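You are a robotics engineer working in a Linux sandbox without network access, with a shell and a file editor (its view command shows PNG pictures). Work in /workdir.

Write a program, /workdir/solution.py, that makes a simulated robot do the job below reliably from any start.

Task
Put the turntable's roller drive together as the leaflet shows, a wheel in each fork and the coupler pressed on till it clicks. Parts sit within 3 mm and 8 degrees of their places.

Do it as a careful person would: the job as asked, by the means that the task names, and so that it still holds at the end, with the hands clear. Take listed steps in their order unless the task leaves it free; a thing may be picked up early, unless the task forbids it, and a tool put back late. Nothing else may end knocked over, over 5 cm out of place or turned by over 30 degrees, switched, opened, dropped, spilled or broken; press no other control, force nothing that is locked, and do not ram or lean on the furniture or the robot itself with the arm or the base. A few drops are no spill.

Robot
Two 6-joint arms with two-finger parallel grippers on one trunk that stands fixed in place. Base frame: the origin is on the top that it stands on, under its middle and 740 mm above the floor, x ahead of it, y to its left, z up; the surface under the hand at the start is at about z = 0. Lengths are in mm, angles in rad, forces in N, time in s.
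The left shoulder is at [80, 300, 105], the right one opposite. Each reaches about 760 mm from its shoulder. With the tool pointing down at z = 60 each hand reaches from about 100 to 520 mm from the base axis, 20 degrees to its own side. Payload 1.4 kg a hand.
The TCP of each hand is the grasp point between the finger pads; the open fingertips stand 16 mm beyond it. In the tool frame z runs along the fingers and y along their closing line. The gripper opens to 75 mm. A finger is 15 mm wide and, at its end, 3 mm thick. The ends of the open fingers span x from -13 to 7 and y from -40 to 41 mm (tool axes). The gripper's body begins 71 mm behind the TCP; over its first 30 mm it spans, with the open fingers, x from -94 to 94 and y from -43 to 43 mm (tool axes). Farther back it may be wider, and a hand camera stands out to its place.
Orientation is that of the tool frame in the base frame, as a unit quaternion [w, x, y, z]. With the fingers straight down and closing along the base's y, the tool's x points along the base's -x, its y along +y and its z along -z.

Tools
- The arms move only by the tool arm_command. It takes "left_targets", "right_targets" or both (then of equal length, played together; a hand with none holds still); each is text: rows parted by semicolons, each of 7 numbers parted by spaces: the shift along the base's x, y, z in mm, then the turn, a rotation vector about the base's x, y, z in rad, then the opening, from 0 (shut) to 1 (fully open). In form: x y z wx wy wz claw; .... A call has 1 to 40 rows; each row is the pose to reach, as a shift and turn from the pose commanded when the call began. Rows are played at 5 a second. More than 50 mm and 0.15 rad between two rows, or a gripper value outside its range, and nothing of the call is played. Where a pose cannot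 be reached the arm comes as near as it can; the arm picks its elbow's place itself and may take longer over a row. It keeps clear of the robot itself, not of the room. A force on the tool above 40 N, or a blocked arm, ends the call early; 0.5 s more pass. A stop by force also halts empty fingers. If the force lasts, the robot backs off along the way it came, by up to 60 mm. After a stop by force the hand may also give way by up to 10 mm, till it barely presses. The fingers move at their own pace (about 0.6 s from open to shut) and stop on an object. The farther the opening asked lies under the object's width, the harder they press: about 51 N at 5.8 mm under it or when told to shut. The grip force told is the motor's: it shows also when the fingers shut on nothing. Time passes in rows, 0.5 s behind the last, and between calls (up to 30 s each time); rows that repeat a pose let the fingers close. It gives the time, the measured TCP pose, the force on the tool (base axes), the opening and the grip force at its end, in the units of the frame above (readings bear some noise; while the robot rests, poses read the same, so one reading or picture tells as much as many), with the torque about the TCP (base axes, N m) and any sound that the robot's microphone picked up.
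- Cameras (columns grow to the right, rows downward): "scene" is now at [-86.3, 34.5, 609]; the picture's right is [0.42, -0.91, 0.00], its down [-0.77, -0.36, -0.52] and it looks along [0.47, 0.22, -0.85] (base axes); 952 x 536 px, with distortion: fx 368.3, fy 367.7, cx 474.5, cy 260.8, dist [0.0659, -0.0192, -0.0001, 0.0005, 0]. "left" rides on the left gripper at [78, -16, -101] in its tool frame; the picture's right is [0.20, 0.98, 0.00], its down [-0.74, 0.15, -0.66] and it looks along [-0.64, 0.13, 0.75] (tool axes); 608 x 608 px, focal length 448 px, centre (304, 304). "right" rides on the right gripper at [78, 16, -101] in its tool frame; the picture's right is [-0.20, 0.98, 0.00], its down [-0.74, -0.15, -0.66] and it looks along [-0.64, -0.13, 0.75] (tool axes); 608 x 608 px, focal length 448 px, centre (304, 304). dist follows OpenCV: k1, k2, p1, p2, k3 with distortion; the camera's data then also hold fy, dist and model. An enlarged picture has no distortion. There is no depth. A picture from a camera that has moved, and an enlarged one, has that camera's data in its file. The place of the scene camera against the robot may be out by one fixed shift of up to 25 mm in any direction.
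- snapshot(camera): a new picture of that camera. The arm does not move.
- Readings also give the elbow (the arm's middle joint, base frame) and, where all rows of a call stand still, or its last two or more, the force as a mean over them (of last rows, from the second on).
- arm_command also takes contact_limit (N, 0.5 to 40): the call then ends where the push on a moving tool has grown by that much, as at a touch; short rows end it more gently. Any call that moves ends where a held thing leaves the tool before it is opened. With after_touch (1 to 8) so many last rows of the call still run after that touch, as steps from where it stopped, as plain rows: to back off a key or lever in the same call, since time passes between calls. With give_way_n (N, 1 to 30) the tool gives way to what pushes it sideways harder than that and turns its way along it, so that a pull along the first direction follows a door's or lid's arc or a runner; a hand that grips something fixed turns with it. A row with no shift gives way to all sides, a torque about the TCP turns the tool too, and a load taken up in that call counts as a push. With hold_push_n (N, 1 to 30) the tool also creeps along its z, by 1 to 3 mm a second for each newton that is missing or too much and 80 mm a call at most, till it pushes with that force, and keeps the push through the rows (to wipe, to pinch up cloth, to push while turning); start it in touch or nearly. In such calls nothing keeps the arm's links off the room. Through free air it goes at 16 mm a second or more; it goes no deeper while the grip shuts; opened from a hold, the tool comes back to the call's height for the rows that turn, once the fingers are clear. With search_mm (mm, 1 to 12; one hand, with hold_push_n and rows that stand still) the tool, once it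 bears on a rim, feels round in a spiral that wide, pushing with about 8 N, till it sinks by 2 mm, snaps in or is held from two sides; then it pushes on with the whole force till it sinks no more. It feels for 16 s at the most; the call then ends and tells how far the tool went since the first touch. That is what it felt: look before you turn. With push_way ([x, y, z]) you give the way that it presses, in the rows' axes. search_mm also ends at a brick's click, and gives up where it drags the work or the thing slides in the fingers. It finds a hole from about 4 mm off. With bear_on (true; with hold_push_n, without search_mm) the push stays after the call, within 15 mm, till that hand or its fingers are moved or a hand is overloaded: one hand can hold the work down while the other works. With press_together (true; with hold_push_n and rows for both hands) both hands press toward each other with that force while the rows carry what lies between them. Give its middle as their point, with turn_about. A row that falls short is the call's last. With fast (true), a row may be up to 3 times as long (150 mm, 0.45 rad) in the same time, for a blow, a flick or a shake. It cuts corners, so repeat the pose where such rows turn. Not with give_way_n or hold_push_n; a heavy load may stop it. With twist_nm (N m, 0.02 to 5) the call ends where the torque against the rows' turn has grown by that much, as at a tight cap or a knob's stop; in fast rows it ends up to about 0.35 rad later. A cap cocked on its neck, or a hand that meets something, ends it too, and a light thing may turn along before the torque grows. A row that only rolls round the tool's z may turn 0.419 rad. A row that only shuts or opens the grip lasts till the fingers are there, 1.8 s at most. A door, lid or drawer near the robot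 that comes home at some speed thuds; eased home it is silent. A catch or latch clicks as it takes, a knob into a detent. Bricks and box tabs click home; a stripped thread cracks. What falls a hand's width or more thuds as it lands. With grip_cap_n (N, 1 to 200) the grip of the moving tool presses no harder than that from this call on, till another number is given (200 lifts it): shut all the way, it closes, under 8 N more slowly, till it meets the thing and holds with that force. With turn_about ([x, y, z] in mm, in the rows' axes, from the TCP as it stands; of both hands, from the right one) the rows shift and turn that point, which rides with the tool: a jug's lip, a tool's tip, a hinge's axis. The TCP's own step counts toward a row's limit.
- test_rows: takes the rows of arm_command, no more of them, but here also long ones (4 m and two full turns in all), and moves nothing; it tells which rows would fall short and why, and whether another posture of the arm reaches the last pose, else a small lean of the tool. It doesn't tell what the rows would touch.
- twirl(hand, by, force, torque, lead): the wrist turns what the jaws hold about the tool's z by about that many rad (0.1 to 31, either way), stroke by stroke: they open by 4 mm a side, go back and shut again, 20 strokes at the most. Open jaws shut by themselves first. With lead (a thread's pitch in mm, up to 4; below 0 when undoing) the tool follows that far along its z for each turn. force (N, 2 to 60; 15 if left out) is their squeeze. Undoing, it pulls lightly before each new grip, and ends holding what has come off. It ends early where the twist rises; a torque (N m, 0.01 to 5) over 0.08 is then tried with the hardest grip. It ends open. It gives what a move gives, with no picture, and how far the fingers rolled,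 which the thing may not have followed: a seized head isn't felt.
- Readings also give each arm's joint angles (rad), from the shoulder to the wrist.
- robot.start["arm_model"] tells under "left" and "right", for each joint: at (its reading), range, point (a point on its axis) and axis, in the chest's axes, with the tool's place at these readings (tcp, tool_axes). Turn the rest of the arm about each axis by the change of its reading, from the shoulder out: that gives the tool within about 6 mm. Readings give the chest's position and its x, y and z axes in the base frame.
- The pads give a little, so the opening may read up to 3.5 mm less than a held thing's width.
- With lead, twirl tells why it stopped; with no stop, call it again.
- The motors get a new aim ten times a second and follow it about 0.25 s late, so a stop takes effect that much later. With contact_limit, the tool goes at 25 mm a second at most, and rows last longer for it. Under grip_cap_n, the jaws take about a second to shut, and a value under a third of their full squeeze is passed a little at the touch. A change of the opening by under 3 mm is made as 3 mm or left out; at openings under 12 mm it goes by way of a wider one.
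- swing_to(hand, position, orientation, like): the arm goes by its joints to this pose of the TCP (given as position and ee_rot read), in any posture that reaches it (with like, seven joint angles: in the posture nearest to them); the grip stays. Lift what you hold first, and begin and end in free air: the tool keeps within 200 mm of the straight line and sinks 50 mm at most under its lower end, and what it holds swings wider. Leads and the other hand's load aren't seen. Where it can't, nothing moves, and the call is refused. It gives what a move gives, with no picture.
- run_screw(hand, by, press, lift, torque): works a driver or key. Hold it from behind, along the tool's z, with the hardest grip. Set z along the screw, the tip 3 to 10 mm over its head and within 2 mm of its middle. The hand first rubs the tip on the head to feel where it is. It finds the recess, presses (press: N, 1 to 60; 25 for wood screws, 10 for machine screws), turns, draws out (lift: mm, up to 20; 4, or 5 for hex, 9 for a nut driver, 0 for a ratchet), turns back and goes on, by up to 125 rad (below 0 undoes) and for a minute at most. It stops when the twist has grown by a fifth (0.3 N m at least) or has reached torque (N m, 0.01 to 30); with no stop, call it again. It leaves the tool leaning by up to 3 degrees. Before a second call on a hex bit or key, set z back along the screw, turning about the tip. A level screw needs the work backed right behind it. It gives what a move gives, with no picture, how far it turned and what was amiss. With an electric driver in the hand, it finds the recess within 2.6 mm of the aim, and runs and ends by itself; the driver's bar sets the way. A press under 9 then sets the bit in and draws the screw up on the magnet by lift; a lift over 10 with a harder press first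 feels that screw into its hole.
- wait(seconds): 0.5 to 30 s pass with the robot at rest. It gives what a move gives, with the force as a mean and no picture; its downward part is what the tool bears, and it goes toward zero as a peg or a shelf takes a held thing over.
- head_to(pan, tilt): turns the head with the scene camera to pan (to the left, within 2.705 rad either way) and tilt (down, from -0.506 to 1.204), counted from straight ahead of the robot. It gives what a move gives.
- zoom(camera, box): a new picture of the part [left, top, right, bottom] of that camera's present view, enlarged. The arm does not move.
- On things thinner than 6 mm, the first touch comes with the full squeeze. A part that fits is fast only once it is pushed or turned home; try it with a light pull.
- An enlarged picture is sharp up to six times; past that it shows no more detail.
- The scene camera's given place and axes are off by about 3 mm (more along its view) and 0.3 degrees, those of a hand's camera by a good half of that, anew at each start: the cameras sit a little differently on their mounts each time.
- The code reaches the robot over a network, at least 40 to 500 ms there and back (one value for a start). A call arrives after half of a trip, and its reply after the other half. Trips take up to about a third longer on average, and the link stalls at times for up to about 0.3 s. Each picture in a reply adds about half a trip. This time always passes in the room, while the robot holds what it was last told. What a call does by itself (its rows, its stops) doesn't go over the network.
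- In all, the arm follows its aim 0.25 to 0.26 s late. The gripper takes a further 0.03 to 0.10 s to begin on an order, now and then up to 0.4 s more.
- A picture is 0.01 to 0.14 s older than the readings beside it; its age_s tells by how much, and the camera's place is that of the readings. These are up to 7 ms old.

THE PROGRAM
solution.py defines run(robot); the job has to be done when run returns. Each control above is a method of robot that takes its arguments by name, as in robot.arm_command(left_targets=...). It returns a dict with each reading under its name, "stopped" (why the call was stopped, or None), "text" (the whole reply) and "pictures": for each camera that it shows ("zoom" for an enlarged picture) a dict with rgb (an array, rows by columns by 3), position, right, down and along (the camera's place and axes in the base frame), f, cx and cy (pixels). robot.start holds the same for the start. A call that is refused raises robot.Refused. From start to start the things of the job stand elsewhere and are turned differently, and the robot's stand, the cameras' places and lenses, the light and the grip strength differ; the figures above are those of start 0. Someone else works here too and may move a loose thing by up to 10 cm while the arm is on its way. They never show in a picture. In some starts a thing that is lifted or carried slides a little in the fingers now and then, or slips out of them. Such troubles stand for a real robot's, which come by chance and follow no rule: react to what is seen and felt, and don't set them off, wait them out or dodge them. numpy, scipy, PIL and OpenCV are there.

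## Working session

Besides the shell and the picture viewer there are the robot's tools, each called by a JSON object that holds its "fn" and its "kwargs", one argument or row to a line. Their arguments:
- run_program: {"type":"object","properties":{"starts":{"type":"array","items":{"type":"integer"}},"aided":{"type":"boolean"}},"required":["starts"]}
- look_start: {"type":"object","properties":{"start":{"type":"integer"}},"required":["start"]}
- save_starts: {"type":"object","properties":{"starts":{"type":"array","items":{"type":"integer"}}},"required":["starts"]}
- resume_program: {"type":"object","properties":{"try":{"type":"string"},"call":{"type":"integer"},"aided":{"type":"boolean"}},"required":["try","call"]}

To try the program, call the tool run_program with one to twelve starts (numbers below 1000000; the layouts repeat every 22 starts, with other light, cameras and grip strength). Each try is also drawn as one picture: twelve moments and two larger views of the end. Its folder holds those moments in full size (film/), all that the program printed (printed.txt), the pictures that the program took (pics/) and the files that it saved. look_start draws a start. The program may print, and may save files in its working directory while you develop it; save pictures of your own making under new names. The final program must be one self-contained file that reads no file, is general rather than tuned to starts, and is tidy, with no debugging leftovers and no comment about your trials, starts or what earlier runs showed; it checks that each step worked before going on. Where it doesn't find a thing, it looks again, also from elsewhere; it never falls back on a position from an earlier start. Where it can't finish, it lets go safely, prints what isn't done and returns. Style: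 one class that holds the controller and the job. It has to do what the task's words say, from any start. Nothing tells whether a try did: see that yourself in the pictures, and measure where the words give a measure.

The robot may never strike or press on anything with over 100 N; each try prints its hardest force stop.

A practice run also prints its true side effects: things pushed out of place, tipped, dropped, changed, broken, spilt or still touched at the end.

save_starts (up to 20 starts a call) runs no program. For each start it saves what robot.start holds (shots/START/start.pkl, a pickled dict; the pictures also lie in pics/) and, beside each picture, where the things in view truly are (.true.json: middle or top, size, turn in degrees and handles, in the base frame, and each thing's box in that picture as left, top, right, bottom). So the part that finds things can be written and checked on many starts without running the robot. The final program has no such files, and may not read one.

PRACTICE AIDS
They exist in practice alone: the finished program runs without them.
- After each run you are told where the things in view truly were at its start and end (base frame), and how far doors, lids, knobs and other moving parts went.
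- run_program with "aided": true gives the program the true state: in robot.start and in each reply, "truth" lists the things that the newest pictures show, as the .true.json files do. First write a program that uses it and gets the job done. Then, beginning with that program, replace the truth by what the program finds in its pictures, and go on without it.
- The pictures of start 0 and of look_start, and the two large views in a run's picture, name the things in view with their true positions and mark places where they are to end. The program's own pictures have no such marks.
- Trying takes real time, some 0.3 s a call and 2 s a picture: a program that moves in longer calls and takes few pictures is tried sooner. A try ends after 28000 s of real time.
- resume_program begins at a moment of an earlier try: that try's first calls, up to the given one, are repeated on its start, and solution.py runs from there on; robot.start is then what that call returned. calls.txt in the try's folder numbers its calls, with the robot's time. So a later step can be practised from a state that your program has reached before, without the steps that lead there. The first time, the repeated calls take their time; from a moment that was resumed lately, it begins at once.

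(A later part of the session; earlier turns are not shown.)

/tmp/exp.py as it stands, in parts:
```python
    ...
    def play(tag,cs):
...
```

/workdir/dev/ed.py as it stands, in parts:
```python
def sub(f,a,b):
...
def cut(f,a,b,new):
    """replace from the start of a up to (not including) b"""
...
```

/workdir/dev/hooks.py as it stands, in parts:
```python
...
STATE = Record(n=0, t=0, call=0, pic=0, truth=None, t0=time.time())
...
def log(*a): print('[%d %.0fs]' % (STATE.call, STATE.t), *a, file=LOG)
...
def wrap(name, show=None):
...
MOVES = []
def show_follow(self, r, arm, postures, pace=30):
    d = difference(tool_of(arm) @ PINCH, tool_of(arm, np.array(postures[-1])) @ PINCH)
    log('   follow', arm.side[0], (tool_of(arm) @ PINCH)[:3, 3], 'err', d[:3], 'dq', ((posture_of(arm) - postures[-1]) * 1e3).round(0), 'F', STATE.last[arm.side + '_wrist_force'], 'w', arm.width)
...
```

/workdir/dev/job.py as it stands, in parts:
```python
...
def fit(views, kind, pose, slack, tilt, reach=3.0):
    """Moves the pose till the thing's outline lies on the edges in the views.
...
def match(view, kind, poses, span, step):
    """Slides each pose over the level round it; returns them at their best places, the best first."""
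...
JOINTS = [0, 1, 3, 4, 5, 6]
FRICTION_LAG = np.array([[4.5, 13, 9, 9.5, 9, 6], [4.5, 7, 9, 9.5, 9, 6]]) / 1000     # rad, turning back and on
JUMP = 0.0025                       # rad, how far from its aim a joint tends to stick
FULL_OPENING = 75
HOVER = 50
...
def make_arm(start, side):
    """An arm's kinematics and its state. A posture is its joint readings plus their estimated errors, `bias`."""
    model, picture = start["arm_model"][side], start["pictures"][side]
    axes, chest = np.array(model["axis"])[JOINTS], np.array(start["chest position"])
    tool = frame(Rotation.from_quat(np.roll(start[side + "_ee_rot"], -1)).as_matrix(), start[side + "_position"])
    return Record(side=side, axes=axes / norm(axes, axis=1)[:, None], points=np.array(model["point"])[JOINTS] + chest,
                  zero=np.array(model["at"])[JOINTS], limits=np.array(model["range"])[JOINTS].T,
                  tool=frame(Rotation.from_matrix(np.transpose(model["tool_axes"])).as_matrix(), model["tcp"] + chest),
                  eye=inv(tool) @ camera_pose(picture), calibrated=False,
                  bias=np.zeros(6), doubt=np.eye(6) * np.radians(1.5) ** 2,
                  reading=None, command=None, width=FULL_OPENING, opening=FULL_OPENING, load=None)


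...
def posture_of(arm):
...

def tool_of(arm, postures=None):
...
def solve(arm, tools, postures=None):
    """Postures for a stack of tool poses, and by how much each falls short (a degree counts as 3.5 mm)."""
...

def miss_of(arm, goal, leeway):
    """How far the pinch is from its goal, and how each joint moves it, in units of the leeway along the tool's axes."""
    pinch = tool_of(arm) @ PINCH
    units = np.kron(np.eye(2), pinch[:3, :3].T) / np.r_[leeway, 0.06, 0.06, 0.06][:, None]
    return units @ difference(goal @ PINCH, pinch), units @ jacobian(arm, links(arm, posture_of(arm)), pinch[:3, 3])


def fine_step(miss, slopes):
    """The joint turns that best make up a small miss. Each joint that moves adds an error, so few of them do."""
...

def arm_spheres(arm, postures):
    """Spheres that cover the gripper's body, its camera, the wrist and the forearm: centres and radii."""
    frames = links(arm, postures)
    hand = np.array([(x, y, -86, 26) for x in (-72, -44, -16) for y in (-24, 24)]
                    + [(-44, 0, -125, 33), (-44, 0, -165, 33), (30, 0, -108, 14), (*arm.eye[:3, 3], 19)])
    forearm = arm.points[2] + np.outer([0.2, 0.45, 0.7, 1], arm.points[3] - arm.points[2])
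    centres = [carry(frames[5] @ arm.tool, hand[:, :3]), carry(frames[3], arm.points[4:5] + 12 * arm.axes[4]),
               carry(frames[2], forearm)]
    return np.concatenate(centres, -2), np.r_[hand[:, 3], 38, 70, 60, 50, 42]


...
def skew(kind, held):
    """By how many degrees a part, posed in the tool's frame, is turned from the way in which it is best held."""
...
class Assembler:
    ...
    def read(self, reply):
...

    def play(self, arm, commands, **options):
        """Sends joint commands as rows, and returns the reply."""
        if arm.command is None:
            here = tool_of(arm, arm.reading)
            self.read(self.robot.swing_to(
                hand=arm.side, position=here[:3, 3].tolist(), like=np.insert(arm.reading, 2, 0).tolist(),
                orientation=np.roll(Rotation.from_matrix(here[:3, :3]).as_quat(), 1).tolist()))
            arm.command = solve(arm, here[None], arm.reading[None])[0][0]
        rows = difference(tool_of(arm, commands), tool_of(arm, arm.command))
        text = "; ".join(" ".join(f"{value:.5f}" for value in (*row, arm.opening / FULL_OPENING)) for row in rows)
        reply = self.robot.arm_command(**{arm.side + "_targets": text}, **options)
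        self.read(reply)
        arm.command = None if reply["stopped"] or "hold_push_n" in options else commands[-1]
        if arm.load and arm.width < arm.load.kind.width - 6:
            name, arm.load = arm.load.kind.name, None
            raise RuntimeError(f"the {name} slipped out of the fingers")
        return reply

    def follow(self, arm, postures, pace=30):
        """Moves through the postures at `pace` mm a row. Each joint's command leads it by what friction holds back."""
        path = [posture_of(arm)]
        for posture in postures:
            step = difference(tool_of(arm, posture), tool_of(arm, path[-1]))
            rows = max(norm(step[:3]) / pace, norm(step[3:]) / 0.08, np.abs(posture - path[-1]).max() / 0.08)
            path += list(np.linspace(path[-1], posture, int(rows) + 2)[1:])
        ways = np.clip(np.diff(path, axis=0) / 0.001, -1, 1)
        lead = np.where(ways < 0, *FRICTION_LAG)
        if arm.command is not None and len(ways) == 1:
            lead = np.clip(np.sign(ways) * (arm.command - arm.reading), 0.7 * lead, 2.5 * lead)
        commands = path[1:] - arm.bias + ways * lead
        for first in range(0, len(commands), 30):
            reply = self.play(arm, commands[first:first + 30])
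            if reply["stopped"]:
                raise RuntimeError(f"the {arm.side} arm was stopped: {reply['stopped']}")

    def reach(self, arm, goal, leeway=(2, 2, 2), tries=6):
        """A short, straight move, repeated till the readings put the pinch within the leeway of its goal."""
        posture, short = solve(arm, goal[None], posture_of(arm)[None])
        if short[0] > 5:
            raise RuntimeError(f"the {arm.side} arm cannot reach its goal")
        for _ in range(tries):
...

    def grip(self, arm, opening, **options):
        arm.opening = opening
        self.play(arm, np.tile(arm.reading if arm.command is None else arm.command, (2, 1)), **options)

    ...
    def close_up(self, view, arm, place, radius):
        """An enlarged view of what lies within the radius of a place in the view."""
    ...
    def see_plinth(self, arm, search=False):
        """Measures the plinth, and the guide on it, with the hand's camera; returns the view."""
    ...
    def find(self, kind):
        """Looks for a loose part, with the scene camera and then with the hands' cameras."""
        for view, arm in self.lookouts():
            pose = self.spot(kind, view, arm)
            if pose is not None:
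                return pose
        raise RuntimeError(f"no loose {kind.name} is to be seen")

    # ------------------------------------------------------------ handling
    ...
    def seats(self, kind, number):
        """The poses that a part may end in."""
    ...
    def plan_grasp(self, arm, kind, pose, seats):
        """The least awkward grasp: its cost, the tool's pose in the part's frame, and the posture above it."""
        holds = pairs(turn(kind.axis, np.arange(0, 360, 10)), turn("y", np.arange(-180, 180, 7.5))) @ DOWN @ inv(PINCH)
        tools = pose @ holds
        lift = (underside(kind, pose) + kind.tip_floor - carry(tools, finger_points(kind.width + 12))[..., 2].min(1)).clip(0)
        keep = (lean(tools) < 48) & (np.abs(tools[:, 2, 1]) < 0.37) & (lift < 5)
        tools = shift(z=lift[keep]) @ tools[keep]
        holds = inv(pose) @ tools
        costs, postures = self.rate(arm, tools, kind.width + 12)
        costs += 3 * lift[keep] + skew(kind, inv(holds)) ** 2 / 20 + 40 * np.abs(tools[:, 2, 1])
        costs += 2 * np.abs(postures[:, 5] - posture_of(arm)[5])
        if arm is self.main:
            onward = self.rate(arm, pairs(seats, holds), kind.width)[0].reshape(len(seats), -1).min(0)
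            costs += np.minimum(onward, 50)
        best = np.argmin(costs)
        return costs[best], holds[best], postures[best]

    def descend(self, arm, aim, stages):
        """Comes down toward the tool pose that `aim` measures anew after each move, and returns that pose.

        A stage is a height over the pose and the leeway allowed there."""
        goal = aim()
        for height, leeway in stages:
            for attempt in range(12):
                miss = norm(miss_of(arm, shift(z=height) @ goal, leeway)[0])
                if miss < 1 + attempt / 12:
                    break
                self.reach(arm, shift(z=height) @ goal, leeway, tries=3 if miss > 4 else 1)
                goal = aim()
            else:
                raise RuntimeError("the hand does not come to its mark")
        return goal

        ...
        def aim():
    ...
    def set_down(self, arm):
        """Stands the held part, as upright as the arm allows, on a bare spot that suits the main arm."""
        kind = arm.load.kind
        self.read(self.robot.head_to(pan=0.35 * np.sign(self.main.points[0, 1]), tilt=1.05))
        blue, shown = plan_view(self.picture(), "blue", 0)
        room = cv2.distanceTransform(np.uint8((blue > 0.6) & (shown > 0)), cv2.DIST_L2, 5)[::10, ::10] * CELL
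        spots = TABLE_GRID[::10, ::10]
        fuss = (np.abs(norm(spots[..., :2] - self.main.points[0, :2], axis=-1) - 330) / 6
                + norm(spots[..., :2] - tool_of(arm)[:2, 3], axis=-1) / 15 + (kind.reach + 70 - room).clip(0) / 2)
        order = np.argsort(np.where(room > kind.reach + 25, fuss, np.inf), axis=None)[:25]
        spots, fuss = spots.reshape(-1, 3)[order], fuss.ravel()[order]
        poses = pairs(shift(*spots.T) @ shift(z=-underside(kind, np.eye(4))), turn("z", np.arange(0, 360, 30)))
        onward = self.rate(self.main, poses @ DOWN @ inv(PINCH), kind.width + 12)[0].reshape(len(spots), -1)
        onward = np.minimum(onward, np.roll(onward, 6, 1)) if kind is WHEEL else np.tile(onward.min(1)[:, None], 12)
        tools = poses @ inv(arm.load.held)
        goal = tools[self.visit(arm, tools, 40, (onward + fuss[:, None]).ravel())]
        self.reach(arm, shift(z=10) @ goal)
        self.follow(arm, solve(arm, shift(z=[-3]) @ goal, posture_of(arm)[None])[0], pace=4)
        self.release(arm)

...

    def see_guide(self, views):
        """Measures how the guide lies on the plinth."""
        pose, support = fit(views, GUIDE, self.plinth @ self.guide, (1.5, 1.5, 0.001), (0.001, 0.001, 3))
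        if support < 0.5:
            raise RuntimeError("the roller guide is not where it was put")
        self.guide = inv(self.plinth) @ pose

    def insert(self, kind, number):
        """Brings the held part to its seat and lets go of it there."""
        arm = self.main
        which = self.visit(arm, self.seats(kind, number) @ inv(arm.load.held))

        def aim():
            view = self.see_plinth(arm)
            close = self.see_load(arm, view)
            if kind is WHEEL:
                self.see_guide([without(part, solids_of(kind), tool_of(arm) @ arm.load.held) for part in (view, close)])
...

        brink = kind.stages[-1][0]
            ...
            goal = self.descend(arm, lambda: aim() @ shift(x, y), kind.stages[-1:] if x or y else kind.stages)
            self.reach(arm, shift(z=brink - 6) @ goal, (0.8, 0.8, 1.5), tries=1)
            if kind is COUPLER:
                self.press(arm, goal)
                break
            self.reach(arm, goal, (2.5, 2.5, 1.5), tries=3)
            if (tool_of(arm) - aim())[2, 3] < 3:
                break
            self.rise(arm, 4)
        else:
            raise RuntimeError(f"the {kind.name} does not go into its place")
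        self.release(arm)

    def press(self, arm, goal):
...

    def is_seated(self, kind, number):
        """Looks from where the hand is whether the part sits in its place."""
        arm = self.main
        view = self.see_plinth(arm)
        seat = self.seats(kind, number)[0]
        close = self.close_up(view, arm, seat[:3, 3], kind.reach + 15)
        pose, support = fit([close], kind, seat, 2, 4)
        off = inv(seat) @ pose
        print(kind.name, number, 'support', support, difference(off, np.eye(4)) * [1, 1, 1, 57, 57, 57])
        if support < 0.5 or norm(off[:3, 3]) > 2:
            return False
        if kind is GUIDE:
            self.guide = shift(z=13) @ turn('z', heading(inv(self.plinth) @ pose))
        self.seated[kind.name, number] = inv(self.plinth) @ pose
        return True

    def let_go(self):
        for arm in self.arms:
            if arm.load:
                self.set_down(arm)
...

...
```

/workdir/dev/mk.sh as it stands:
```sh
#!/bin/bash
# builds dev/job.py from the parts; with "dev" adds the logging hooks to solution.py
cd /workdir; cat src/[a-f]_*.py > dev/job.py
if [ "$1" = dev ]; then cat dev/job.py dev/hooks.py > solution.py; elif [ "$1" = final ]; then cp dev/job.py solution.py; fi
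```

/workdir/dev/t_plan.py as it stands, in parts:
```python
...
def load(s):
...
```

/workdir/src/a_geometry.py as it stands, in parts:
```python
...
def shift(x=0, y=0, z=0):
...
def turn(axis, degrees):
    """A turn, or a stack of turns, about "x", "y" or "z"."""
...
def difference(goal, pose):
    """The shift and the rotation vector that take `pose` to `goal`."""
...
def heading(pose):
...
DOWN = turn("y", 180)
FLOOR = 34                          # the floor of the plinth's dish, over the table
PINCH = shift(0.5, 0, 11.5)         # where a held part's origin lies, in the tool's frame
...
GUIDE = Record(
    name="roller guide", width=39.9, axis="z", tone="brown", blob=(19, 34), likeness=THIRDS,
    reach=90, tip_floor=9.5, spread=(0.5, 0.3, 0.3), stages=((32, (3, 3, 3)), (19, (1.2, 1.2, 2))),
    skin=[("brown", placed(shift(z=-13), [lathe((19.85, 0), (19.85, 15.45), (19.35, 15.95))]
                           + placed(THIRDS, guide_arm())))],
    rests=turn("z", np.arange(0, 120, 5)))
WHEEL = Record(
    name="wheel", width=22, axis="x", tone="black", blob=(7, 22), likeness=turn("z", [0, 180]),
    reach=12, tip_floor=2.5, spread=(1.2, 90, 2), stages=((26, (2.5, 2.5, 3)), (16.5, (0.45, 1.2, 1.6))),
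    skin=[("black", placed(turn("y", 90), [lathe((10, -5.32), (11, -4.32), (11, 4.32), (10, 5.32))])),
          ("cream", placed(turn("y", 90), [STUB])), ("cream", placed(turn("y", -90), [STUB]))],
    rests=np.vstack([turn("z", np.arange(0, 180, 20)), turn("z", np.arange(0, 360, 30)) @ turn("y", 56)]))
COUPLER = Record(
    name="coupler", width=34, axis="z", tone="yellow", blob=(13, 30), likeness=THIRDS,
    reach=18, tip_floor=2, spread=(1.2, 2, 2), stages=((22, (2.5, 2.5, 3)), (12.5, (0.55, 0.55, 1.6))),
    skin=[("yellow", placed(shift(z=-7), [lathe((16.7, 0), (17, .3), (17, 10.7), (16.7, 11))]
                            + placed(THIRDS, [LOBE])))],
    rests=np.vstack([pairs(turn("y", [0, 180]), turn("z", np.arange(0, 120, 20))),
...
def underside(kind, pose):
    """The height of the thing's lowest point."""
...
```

```bash
cd /workdir; cat runs/014_start1/exp.txt | sed 's/  */ /g' | awk '/centre asked/{sub(/asked.*moved/,"");} /pulse/{sub(/asked.*moved/,"");} {print}'
```

```text
 centre  [ -1.0 0.0 0.0 2.0 -1.0 0.0]
j2 rows1 centre1 asked [ 1.0 26.0 0.0 -2.0 1.0 0.0] moved [ 1.0 14.0 0.0 -2.0 0.0 0.0]
 centre  [ -2.0 0.0 3.0 0.0 -1.0 0.0]
j2 rows1 centre1 asked [ 2.0 26.0 -3.0 0.0 1.0 0.0] moved [ 0.0 11.0 2.0 -2.0 0.0 0.0]
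 centre  [ 0.0 3.0 0.0 0.0 -2.0 0.0]
j2 rows1 centre1 asked [ 0.0 26.0 0.0 0.0 2.0 0.0] moved [ 2.0 16.0 0.0 0.0 2.0 0.0]
 centre  [ 0.0 -2.0 2.0 -1.0 -2.0 0.0]
j2 rows1 centre1 asked [ 0.0 26.0 -2.0 1.0 2.0 0.0] moved [ 0.0 14.0 0.0 1.0 2.0 2.0]
j2 rows1 centre0 asked [ -5.2 26.0 -12.3 11.3 -5.7 -6.2] moved [ 0.0 15.0 -4.0 5.0 0.0 0.0]
j2 rows1 centre0 asked [ 5.5 26.0 -16.7 2.6 -4.0 2.8] moved [ 0.0 11.0 0.0 -2.0 1.0 0.0]
j2 rows1 centre0 asked [ -4.1 26.0 -20.1 10.3 9.7 -2.5] moved [ 2.0 14.0 -6.0 1.0 5.0 2.0]
j2 rows1 centre0 asked [ 4.9 26.0 -15.9 -3.0 2.6 -5.1] moved [ 1.0 16.0 -3.0 0.0 0.0 0.0]
 centre  [ 0.0 1.0 0.0 0.0 0.0 0.0]
j2 rows6 centre1 asked [ 0.0 26.0 0.0 0.0 0.0 0.0] moved [ 2.0 14.0 0.0 0.0 0.0 2.0]
 centre  [ 0.0 -2.0 1.0 0.0 -1.0 1.0]
j2 rows6 centre1 asked [ 0.0 26.0 -1.0 0.0 1.0 -1.0] moved [ -1.0 18.0 0.0 -2.0 0.0 0.0]
 centre  [ 0.0 0.0 0.0 0.0 0.0 0.0]
j2 rows6 centre1 asked [ 0.0 26.0 0.0 0.0 0.0 0.0] moved [ 3.0 14.0 0.0 -2.0 0.0 0.0]
 centre  [ 4.0 0.0 0.0 0.0 2.0 2.0]
j2 rows6 centre1 asked [ -4.0 26.0 0.0 0.0 -2.0 -2.0] moved [ 0.0 13.0 0.0 0.0 0.0 -2.0]
j2 rows6 centre0 asked [ -5.2 26.0 1.8 6.3 1.8 -10.7] moved [ 0.0 18.0 0.0 2.0 -2.0 -7.0]
j2 rows6 centre0 asked [ -5.9 26.0 -0.2 12.1 -8.9 1.8] moved [ -3.0 16.0 0.0 7.0 -4.0 0.0]
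j2 rows6 centre0 asked [ -6.4 26.0 -11.0 1.3 -5.9 -3.9] moved [ -5.0 14.0 -4.0 1.0 0.0 -2.0]
j2 rows6 centre0 asked [ 3.3 26.0 -12.6 5.8 5.0 -5.1] moved [ 2.0 14.0 -2.0 0.0 0.0 -4.0]
 centre  [ 0.0 0.0 0.0 2.0 -1.0 -2.0]
pulse j3 9.5  [ 0.0 0.0 0.0 0.0 0.0 0.0]
pulse j3 9.5  [ 2.0 0.0 0.0 0.0 0.0 0.0]
pulse j3 -9.5  [ 0.0 -2.0 0.0 -2.0 0.0 0.0]
pulse j3 -9.5  [ 0.0 0.0 0.0 0.0 0.0 0.0]
 centre  [ 1.0 0.0 -2.0 0.0 0.0 2.0]
pulse j3 12.3  [ 0.0 0.0 0.0 0.0 0.0 0.0]
pulse j3 12.3  [ 0.0 0.0 0.0 1.0 0.0 0.0]
pulse j3 -12.3  [ 0.0 0.0 0.0 0.0 0.0 0.0]
pulse j3 -12.3  [ 2.0 0.0 0.0 0.0 0.0 0.0]
 centre  [ 0.0 0.0 0.0 1.0 -2.0 0.0]
pulse j3 16.1  [ 0.0 0.0 0.0 4.0 0.0 0.0]
pulse j3 16.1  [ 1.0 0.0 0.0 3.0 0.0 0.0]
pulse j3 -16.1  [ 0.0 -2.0 0.0 -1.0 0.0 0.0]
pulse j3 -16.1  [ 0.0 0.0 0.0 -2.0 0.0 0.0]
 centre  [ -1.0 -2.0 0.0 -2.0 0.0 1.0]
pulse j4 9.0  [ 0.0 0.0 0.0 0.0 4.0 2.0]
pulse j4 9.0  [ 0.0 0.0 0.0 0.0 3.0 0.0]
pulse j4 -9.0  [ 0.0 0.0 0.0 0.0 0.0 0.0]
pulse j4 -9.0  [ 0.0 0.0 0.0 0.0 0.0 0.0]
 centre  [ 0.0 -2.0 0.0 -2.0 1.0 0.0]
pulse j4 11.7  [ 2.0 0.0 0.0 0.0 4.0 2.0]
pulse j4 11.7  [ 0.0 0.0 0.0 0.0 2.0 0.0]
pulse j4 -11.7  [ 0.0 2.0 0.0 0.0 -4.0 0.0]
pulse j4 -11.7  [ 0.0 0.0 0.0 0.0 -2.0 0.0]
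 centre  [ 0.0 0.0 0.0 2.0 0.0 0.0]
pulse j4 15.3  [ 0.0 0.0 0.0 0.0 1.0 0.0]
pulse j4 15.3  [ 0.0 0.0 0.0 0.0 0.0 0.0]
pulse j4 -15.3  [ 0.0 0.0 0.0 0.0 0.0 0.0]
pulse j4 -15.3  [ 0.0 0.0 0.0 0.0 -1.0 -2.0]
 centre  [ -2.0 0.0 0.0 2.0 -1.0 0.0]
pulse j0 4.5  [ 0.0 0.0 0.0 0.0 0.0 0.0]
pulse j0 4.5  [ -1.0 0.0 0.0 0.0 0.0 0.0]
pulse j0 -4.5  [ 1.0 0.0 0.0 0.0 0.0 0.0]
pulse j0 -4.5  [ 0.0 0.0 0.0 0.0 0.0 0.0]
 centre  [ 2.0 -1.0 0.0 0.0 4.0 0.0]
pulse j0 5.9  [ 0.0 1.0 0.0 0.0 0.0 0.0]
pulse j0 5.9  [ 0.0 0.0 0.0 0.0 0.0 0.0]
pulse j0 -5.9  [ 2.0 0.0 0.0 2.0 0.0 2.0]
pulse j0 -5.9  [ 0.0 0.0 0.0 0.0 0.0 0.0]
 centre  [ -1.0 0.0 0.0 -2.0 2.0 0.0]
pulse j0 7.6  [ -2.0 0.0 0.0 -2.0 0.0 0.0]
pulse j0 7.6  [ -2.0 0.0 0.0 0.0 0.0 0.0]
pulse j0 -7.6  [ 0.0 0.0 0.0 0.0 0.0 0.0]
pulse j0 -7.6  [ 0.0 0.0 0.0 0.0 0.0 0.0]
degauss 1 14 [ -1.9 2.4 -0.1 1.3 1.2 3.2]
degauss 1 14 [ 0.8 3.0 -2.6 -1.1 -1.4 -1.6]
degauss 1 14 [ 0.2 -2.5 0.1 -1.1 1.6 -2.5]
degauss 1 14 [ -0.5 2.6 0.1 -0.2 0.5 -1.4]
degauss 1 14 [ 0.2 3.9 -1.1 0.5 -1.0 -1.5]
degauss 1 14 [ 0.8 5.5 -3.6 -0.7 0.5 -4.6]
degauss 2 10 [ -0.0 1.5 -5.3 1.2 -1.4 -3.6]
degauss 2 10 [ -2.7 1.2 0.0 1.8 -1.1 -1.0]
degauss 2 10 [ 1.6 -0.7 0.3 -0.1 -1.8 -1.2]
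degauss 2 10 [ -1.6 3.4 -3.4 3.0 -3.4 2.1]
degauss 2 10 [ -2.9 1.7 -4.6 -1.4 -1.1 -3.7]
degauss 2 10 [ -2.8 2.4 -3.8 1.5 -1.2 -1.1]
degauss 2 16 [ -2.6 3.2 0.5 2.5 -0.7 -4.3]
degauss 2 16 [ 0.1 3.5 -5.4 2.5 -1.2 -1.0]
degauss 2 16 [ -2.3 3.1 -3.5 1.9 -2.3 -3.1]
degauss 2 16 [ 0.6 2.6 -2.6 1.2 1.5 -1.7]
degauss 2 16 [ -0.4 3.5 -3.1 0.9 -1.1 0.9]
degauss 2 16 [ -1.9 3.8 -5.3 1.6 -2.6 0.4]
line pace 12 [ -2.0 1.1 -6.5 2.4 -0.0 0.0] [ 1.3 0.6 1.1]
line pace 12 [ -2.0 0.0 -9.4 5.4 -2.0 0.0] [ 1.5 0.2 2.2]
line pace 12 [ 0.0 -3.3 -6.9 3.2 2.0 2.0] [ 1.6 0.3 2.4]
line pace 12 [ -0.0 1.1 -6.4 2.2 -0.0 2.0] [ 1.4 -0.1 1.1]
line pace 12 [ -0.0 1.6 -4.1 -0.5 2.0 2.0] [ 1.3 0.3 0.4]
line pace 12 [ -0.0 -2.7 0.1 -2.4 -0.0 0.0] [ 0.7 -0.0 0.6]
line pace 3 [ 2.0 -0.2 -6.1 2.3 2.0 2.0] [ 1.3 -0.3 1.4]
line pace 3 [ -3.0 3.9 -8.3 5.3 2.0 -1.0] [ 1.0 1.3 0.8]
line pace 3 [ -0.0 1.1 -9.4 5.3 2.0 -0.0] [ 1.5 0.4 1.8]
line pace 3 [ -4.0 -0.8 -5.8 5.6 -2.0 0.0] [ 0.4 0.8 1.6]
line pace 3 [ 0.0 -0.8 -5.7 4.4 2.0 0.0] [ 0.7 0.4 1.5]
line pace 3 [ 1.0 -0.5 -9.8 6.3 -0.0 2.0] [ 1.5 -0.4 2.4]
line pace 1 [ 0.0 -2.8 -0.6 0.4 -1.0 2.0] [ 0.3 -0.3 0.9]
line pace 1 [ -2.0 -0.9 -2.7 0.5 0.0 0.0] [ 0.7 0.6 0.8]
line pace 1 [ -1.0 -0.5 -9.9 7.5 -2.0 0.0] [ 1.2 -0.1 2.5]
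line pace 1 [ -0.0 -3.8 -6.7 3.5 -0.0 1.0] [ 1.4 -0.0 2.5]
line pace 1 [ 0.0 -8.0 -2.6 0.6 2.0 -0.0] [ 1.1 0.4 2.7]
line pace 1 [ -0.0 -8.2 -2.3 0.5 0.0 -0.0] [ 1.0 0.0 2.7]
```

```bash
cd /workdir; PYTHONPATH=dev python - <<'E'
from ed import *
cut('c','def miss_of(','def arm_spheres(','''def miss_of(arm, goal, leeway):
    """How far the pinch is from its goal, in units of the leeway along the tool's axes."""
    pinch = tool_of(arm) @ PINCH
    miss = difference(goal @ PINCH, pinch)
    return np.hypot(norm(miss[:3] @ pinch[:3, :3] / leeway), norm(miss[3:]) / 0.06)


''')
sub('c',"JUMP = 0.0025                       # rad, how far from its aim a joint tends to stick\n","")
sub('c',"FRICTION_LAG = np.array([[4.5, 13, 9, 9.5, 9, 6], [4.5, 7, 9, 9.5, 9, 6]]) / 1000     # rad, turning back and on\n","FRICTION_LAG = np.array([4.5, 10, 9, 9.5, 9, 6]) / 1000        # rad, by which a moving joint trails its command\n")
sub('c',"bias=np.zeros(6), doubt","bias=np.zeros(6), trim=np.array([0, -0.004, 0, 0, 0, 0]), doubt")
sub('c','''"""An arm's kinematics and its state. A posture is its joint readings plus their estimated errors, `bias`."""''','''"""An arm's kinematics and its state.

    A posture is its joint readings plus their estimated errors, `bias`; `trim` is added to commands against sag."""''')
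cut('d',"    def play(","    def grip(",'''    def play(self, arm, commands, **options):
        """Sends joint commands as rows, and returns the reply."""
        if arm.command is None:
            here = tool_of(arm, arm.reading)
            self.read(self.robot.swing_to(
                hand=arm.side, position=here[:3, 3].tolist(), like=np.insert(arm.reading, 2, 0).tolist(),
                orientation=np.roll(Rotation.from_matrix(here[:3, :3]).as_quat(), 1).tolist()))
            arm.command = solve(arm, here[None], arm.reading[None])[0][0]
        rows = difference(tool_of(arm, commands), tool_of(arm, arm.command))
        text = "; ".join(" ".join(f"{value:.5f}" for value in (*row, arm.opening / FULL_OPENING)) for row in rows)
        reply = self.robot.arm_command(**{arm.side + "_targets": text}, **options)
        self.read(reply)
        arm.command = None if reply["stopped"] or "hold_push_n" in options else commands[-1]
        if arm.load and arm.width < arm.load.kind.width - 6:
            name, arm.load = arm.load.kind.name, None
            raise RuntimeError(f"the {name} slipped out of the fingers")
        return reply

    def drive(self, arm, postures):
        for first in range(0, len(postures), 40):
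            reply = self.play(arm, postures[first:first + 40] - arm.bias + arm.trim)
            if reply["stopped"]:
                raise RuntimeError(f"the {arm.side} arm was stopped: {reply['stopped']}")

    def follow(self, arm, postures, pace=12):
        """Moves through the postures at `pace` mm a row. Each joint's command leads it by what friction holds back."""
        path = [posture_of(arm)]
        for posture in postures:
            step = difference(tool_of(arm, posture), tool_of(arm, path[-1]))
            rows = max(norm(step[:3]) / pace, norm(step[3:]) / 0.08, np.abs(posture - path[-1]).max() / 0.08)
            path += list(np.linspace(path[-1], posture, int(rows) + 2)[1:])
        self.drive(arm, path[1:] + np.clip(np.diff(path, axis=0) / 0.001, -1, 1) * FRICTION_LAG)

    def posture_for(self, arm, goal):
        postures, short = solve(arm, goal[None], posture_of(arm)[None])
        if short[0] > 10:
            raise RuntimeError(f"the {arm.side} arm cannot reach its goal")
        return postures[0]

    def ease(self, arm, goal):
        """A slow, short move with a slight tremor that dies away, so that friction leaves no joint short of its aim.

        Returns what the joints still lack."""
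        end = self.posture_for(arm, goal)
        rows = int(norm((goal - tool_of(arm))[:3, 3]) / 0.8) + 1
        path = np.vstack([np.linspace(posture_of(arm), end, rows + 1)[1:], np.tile(end, (11, 1))])
        tremor = np.r_[np.full(rows, 2.8), np.linspace(2.8, 0.3, 10), 0] * (-1) ** np.arange(rows + 11)
        self.drive(arm, path + np.outer(tremor, FRICTION_LAG * (1, 1, -1, 1, 1, 1)))
        return end - posture_of(arm)

    def reach(self, arm, goal, leeway):
        """A straight move through free air, eased in if the readings put the pinch outside the leeway of its goal."""
        if miss_of(arm, goal, (4, 4, 4)) > 1:
            self.follow(arm, [self.posture_for(arm, goal)])
        if miss_of(arm, goal, leeway) > 1:
            lack = self.ease(arm, goal)
            arm.trim = np.clip(arm.trim + 0.5 * lack, -0.02, 0.02)

    def rise(self, arm, height):
        self.follow(arm, solve(arm, shift(z=[height]) @ tool_of(arm), posture_of(arm)[None])[0])

''')
sub('f','''                miss = norm(miss_of(arm, shift(z=height) @ goal, leeway)[0])
                if miss < 1 + attempt / 12:
                    break
                self.reach(arm, shift(z=height) @ goal, leeway, tries=3 if miss > 4 else 1)
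''','''                if miss_of(arm, shift(z=height) @ goal, leeway) < 1 + attempt / 8:
                    break
                self.reach(arm, shift(z=height) @ goal, leeway)
''')
sub('f',"for attempt in range(12):","for attempt in range(10):")
sub('f',"self.reach(arm, shift(z=10) @ goal)","self.reach(arm, shift(z=10) @ goal, (3, 3, 3))")
sub('f','''            self.reach(arm, shift(z=brink - 6) @ goal, (0.8, 0.8, 1.5), tries=1)
            if kind is COUPLER:
                self.press(arm, goal)
                break
            self.reach(arm, goal, (2.5, 2.5, 1.5), tries=3)
            if (tool_of(arm) - aim())[2, 3] < 3:
                break
            self.rise(arm, 4)
''','''            self.ease(arm, shift(z=brink - 8) @ goal)
            if (tool_of(arm) - goal)[2, 3] < brink - 5.5:
                if kind is COUPLER:
                    aim()
                    self.press(arm, goal)
                    aim()
                    break
                self.follow(arm, [self.posture_for(arm, shift(z=-1) @ goal)], pace=4)
                if (tool_of(arm) - aim())[2, 3] < 3.5:
                    break
            self.follow(arm, [self.posture_for(arm, shift(z=brink + 1) @ goal)])
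''')
cut('f',"    def see_guide(","    def insert(",'''    def see_guide(self, views):
        """Measures how the guide lies on the floor of the dish, where it may have turned about the boss."""
        def measure(guess):
            return fit(views, GUIDE, guess, (1.5, 1.5, 0.001), (0.001, 0.001, 3), reach=4)

        pose, support = measure(self.plinth @ self.guide)
        if support < 0.7:
            trials = match(views[0], GUIDE, self.plinth @ self.guide @ turn("z", np.arange(-57, 60, 3)), 0, 2)
            pose, support = max([(pose, support)] + [measure(trial) for trial in trials[:2]], key=lambda r: r[1])
        if support < 0.45:
            raise RuntimeError("the roller guide is not where it was put")
        self.guide = inv(self.plinth) @ pose

''')
cut('f',"    def is_seated(","    def let_go(",'''    def is_seated(self, kind, number):
        """Looks from where the hand is whether the part sits in its place."""
        arm = self.main
        view = self.see_plinth(arm)
        if kind is WHEEL:
            self.see_guide([view])
        seat = self.seats(kind, number)[0]
        close = self.close_up(view, arm, seat[:3, 3], kind.reach + 15)
        pose, support = fit([close], kind, seat, 2, 4)
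        off = inv(seat) @ pose
        print(kind.name, number, 'support', support, difference(np.eye(4), off) * [-1, -1, -1, -57, -57, -57])
        if support < 0.45 or norm(off[:3, 3]) > 2 or skew(kind, DOWN @ off) > 6:
            return False
        if kind is GUIDE:
            self.guide = shift(z=13) @ turn("z", heading(inv(self.plinth) @ pose))
        self.seated[kind.name, number] = inv(self.plinth) @ pose
        return True

''')
sub('f',"        tools = pose @ holds\n","        pose = shift(z=max(0, -underside(kind, pose))) @ pose\n        tools = pose @ holds\n")
sub('e','''            if pose is not None:
                return pose
        raise''','''            if pose is not None:
                ray, height = pose[:3, 3] - view.camera[:3, 3], underside(kind, pose)
                return shift(*(ray * (FLOOR * (height > FLOOR / 2) - height) / ray[2])) @ pose
        raise''')
sub('h',"def show_follow(self, r, arm, postures, pace=30):","""def show_ease(self, r, arm, goal):
    log('   ease', arm.side[0], 'err', (inv(goal @ PINCH) @ tool_of(arm) @ PINCH)[:3, 3] * [1, 1, -1], 'dq', (-r * 1e3).round(0), 'trim', (arm.trim * 1e3).round(0), 'F', STATE.last[arm.side + '_wrist_force'])
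wrap('ease', show_ease)
def show_follow(self, r, arm, postures, pace=30):""")
E
dev/mk.sh dev
```

```text
(no output)
```

{"fn": "run_program", "kwargs": {
  "starts": [1,3],
  "aided": true
}}

```text
start 1: the program ran to its end; ended at 371 s after 253 calls; force stops 0; side effects: none; picture: runs/015_start1/film.png
truly, at the start (base frame, mm): turntable plinth middle [323.0, 360.0, 30.0], turned -80.0 degrees; roller guide middle [353.0, 619.0, 8.0], turned 25.0 degrees; turntable wheel middle [308.0, 21.0, 11.0], turned 44.0 degrees; turntable wheel middle [206.0, 163.0, 11.0], turned -41.0 degrees; drive coupler middle [394.0, 78.0, 9.0], turned 179.0 degrees; wheel rest middle [232.0, 15.0, 4.0], turned -90.0 degrees
truly, at the end (base frame, mm): turntable plinth middle [323.0, 360.0, 30.0], turned -80.0 degrees; roller guide middle [311.0, 373.0, 42.0], turned 43.0 degrees; turntable wheel middle [400.0, 379.0, 45.0], turned 13.0 degrees; turntable wheel middle [268.0, 419.0, 45.0], turned -47.0 degrees; drive coupler middle [394.0, 78.0, 9.0], turned 179.0 degrees; wheel rest middle [232.0, 15.0, 4.0], turned -90.0 degrees; leaflet middle [589.0, 344.0, 133.0], turned -89.0 degrees
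roller guide 0 support 0.8208955223880597 [-0.04 -0.37 -0.2  -0.17  0.06 -0.08]
wheel 0 support 0.5617529880478087 [-0.23  0.31 -0.24  8.69 -1.06  0.59]
wheel 1 support 0.6532258064516129 [-0.14 -0.44 -0.6   9.04  0.06  0.06]
the wheel is no longer where it was seen
the wheel is no longer where it was seen
dev stop

start 3: the program ran to its end; ended at 264 s after 204 calls; force stops 0; side effects: tt guide is still touched; tt wheel0 is still touched; picture: runs/015_start3/film.png
truly, at the start (base frame, mm): turntable plinth middle [315.0, 259.0, 30.0], turned -98.0 degrees; roller guide middle [247.0, 548.0, 8.0], turned 101.0 degrees; turntable wheel middle [88.0, 36.0, 11.0], turned 41.0 degrees; turntable wheel middle [373.0, -129.0, 11.0], turned -4.0 degrees; turntable wheel middle [255.0, 60.0, 11.0], turned -4.0 degrees; drive coupler middle [285.0, -46.0, 9.0], turned -101.0 degrees; leaflet middle [588.0, 300.0, 133.0], turned -90.0 degrees; wheel rest middle [232.0, -85.0, 4.0], turned -90.0 degrees
truly, at the end (base frame, mm): turntable plinth middle [315.0, 259.0, 30.0], turned -98.0 degrees; roller guide middle [309.0, 274.0, 42.0], turned 25.0 degrees; turntable wheel middle [283.0, 332.0, 47.0], turned -65.0 degrees; turntable wheel middle [395.0, 252.0, 46.0], turned -5.0 degrees; turntable wheel middle [279.0, 74.0, 11.0], turned -61.0 degrees; drive coupler middle [285.0, -46.0, 9.0], turned -101.0 degrees; wheel rest middle [232.0, -85.0, 4.0], turned -90.0 degrees; leaflet middle [588.0, 300.0, 133.0], turned -90.0 degrees
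the roller guide is no longer where it was seen
roller guide 0 support 0.7960199004975125 [ 0.27  0.58 -0.15  0.04 -0.1   0.1 ]
wheel 0 support 0.676923076923077 [ 0.86  0.38 -0.55  1.07 -0.66  0.17]
the roller guide is not where it was put
dev stop
```

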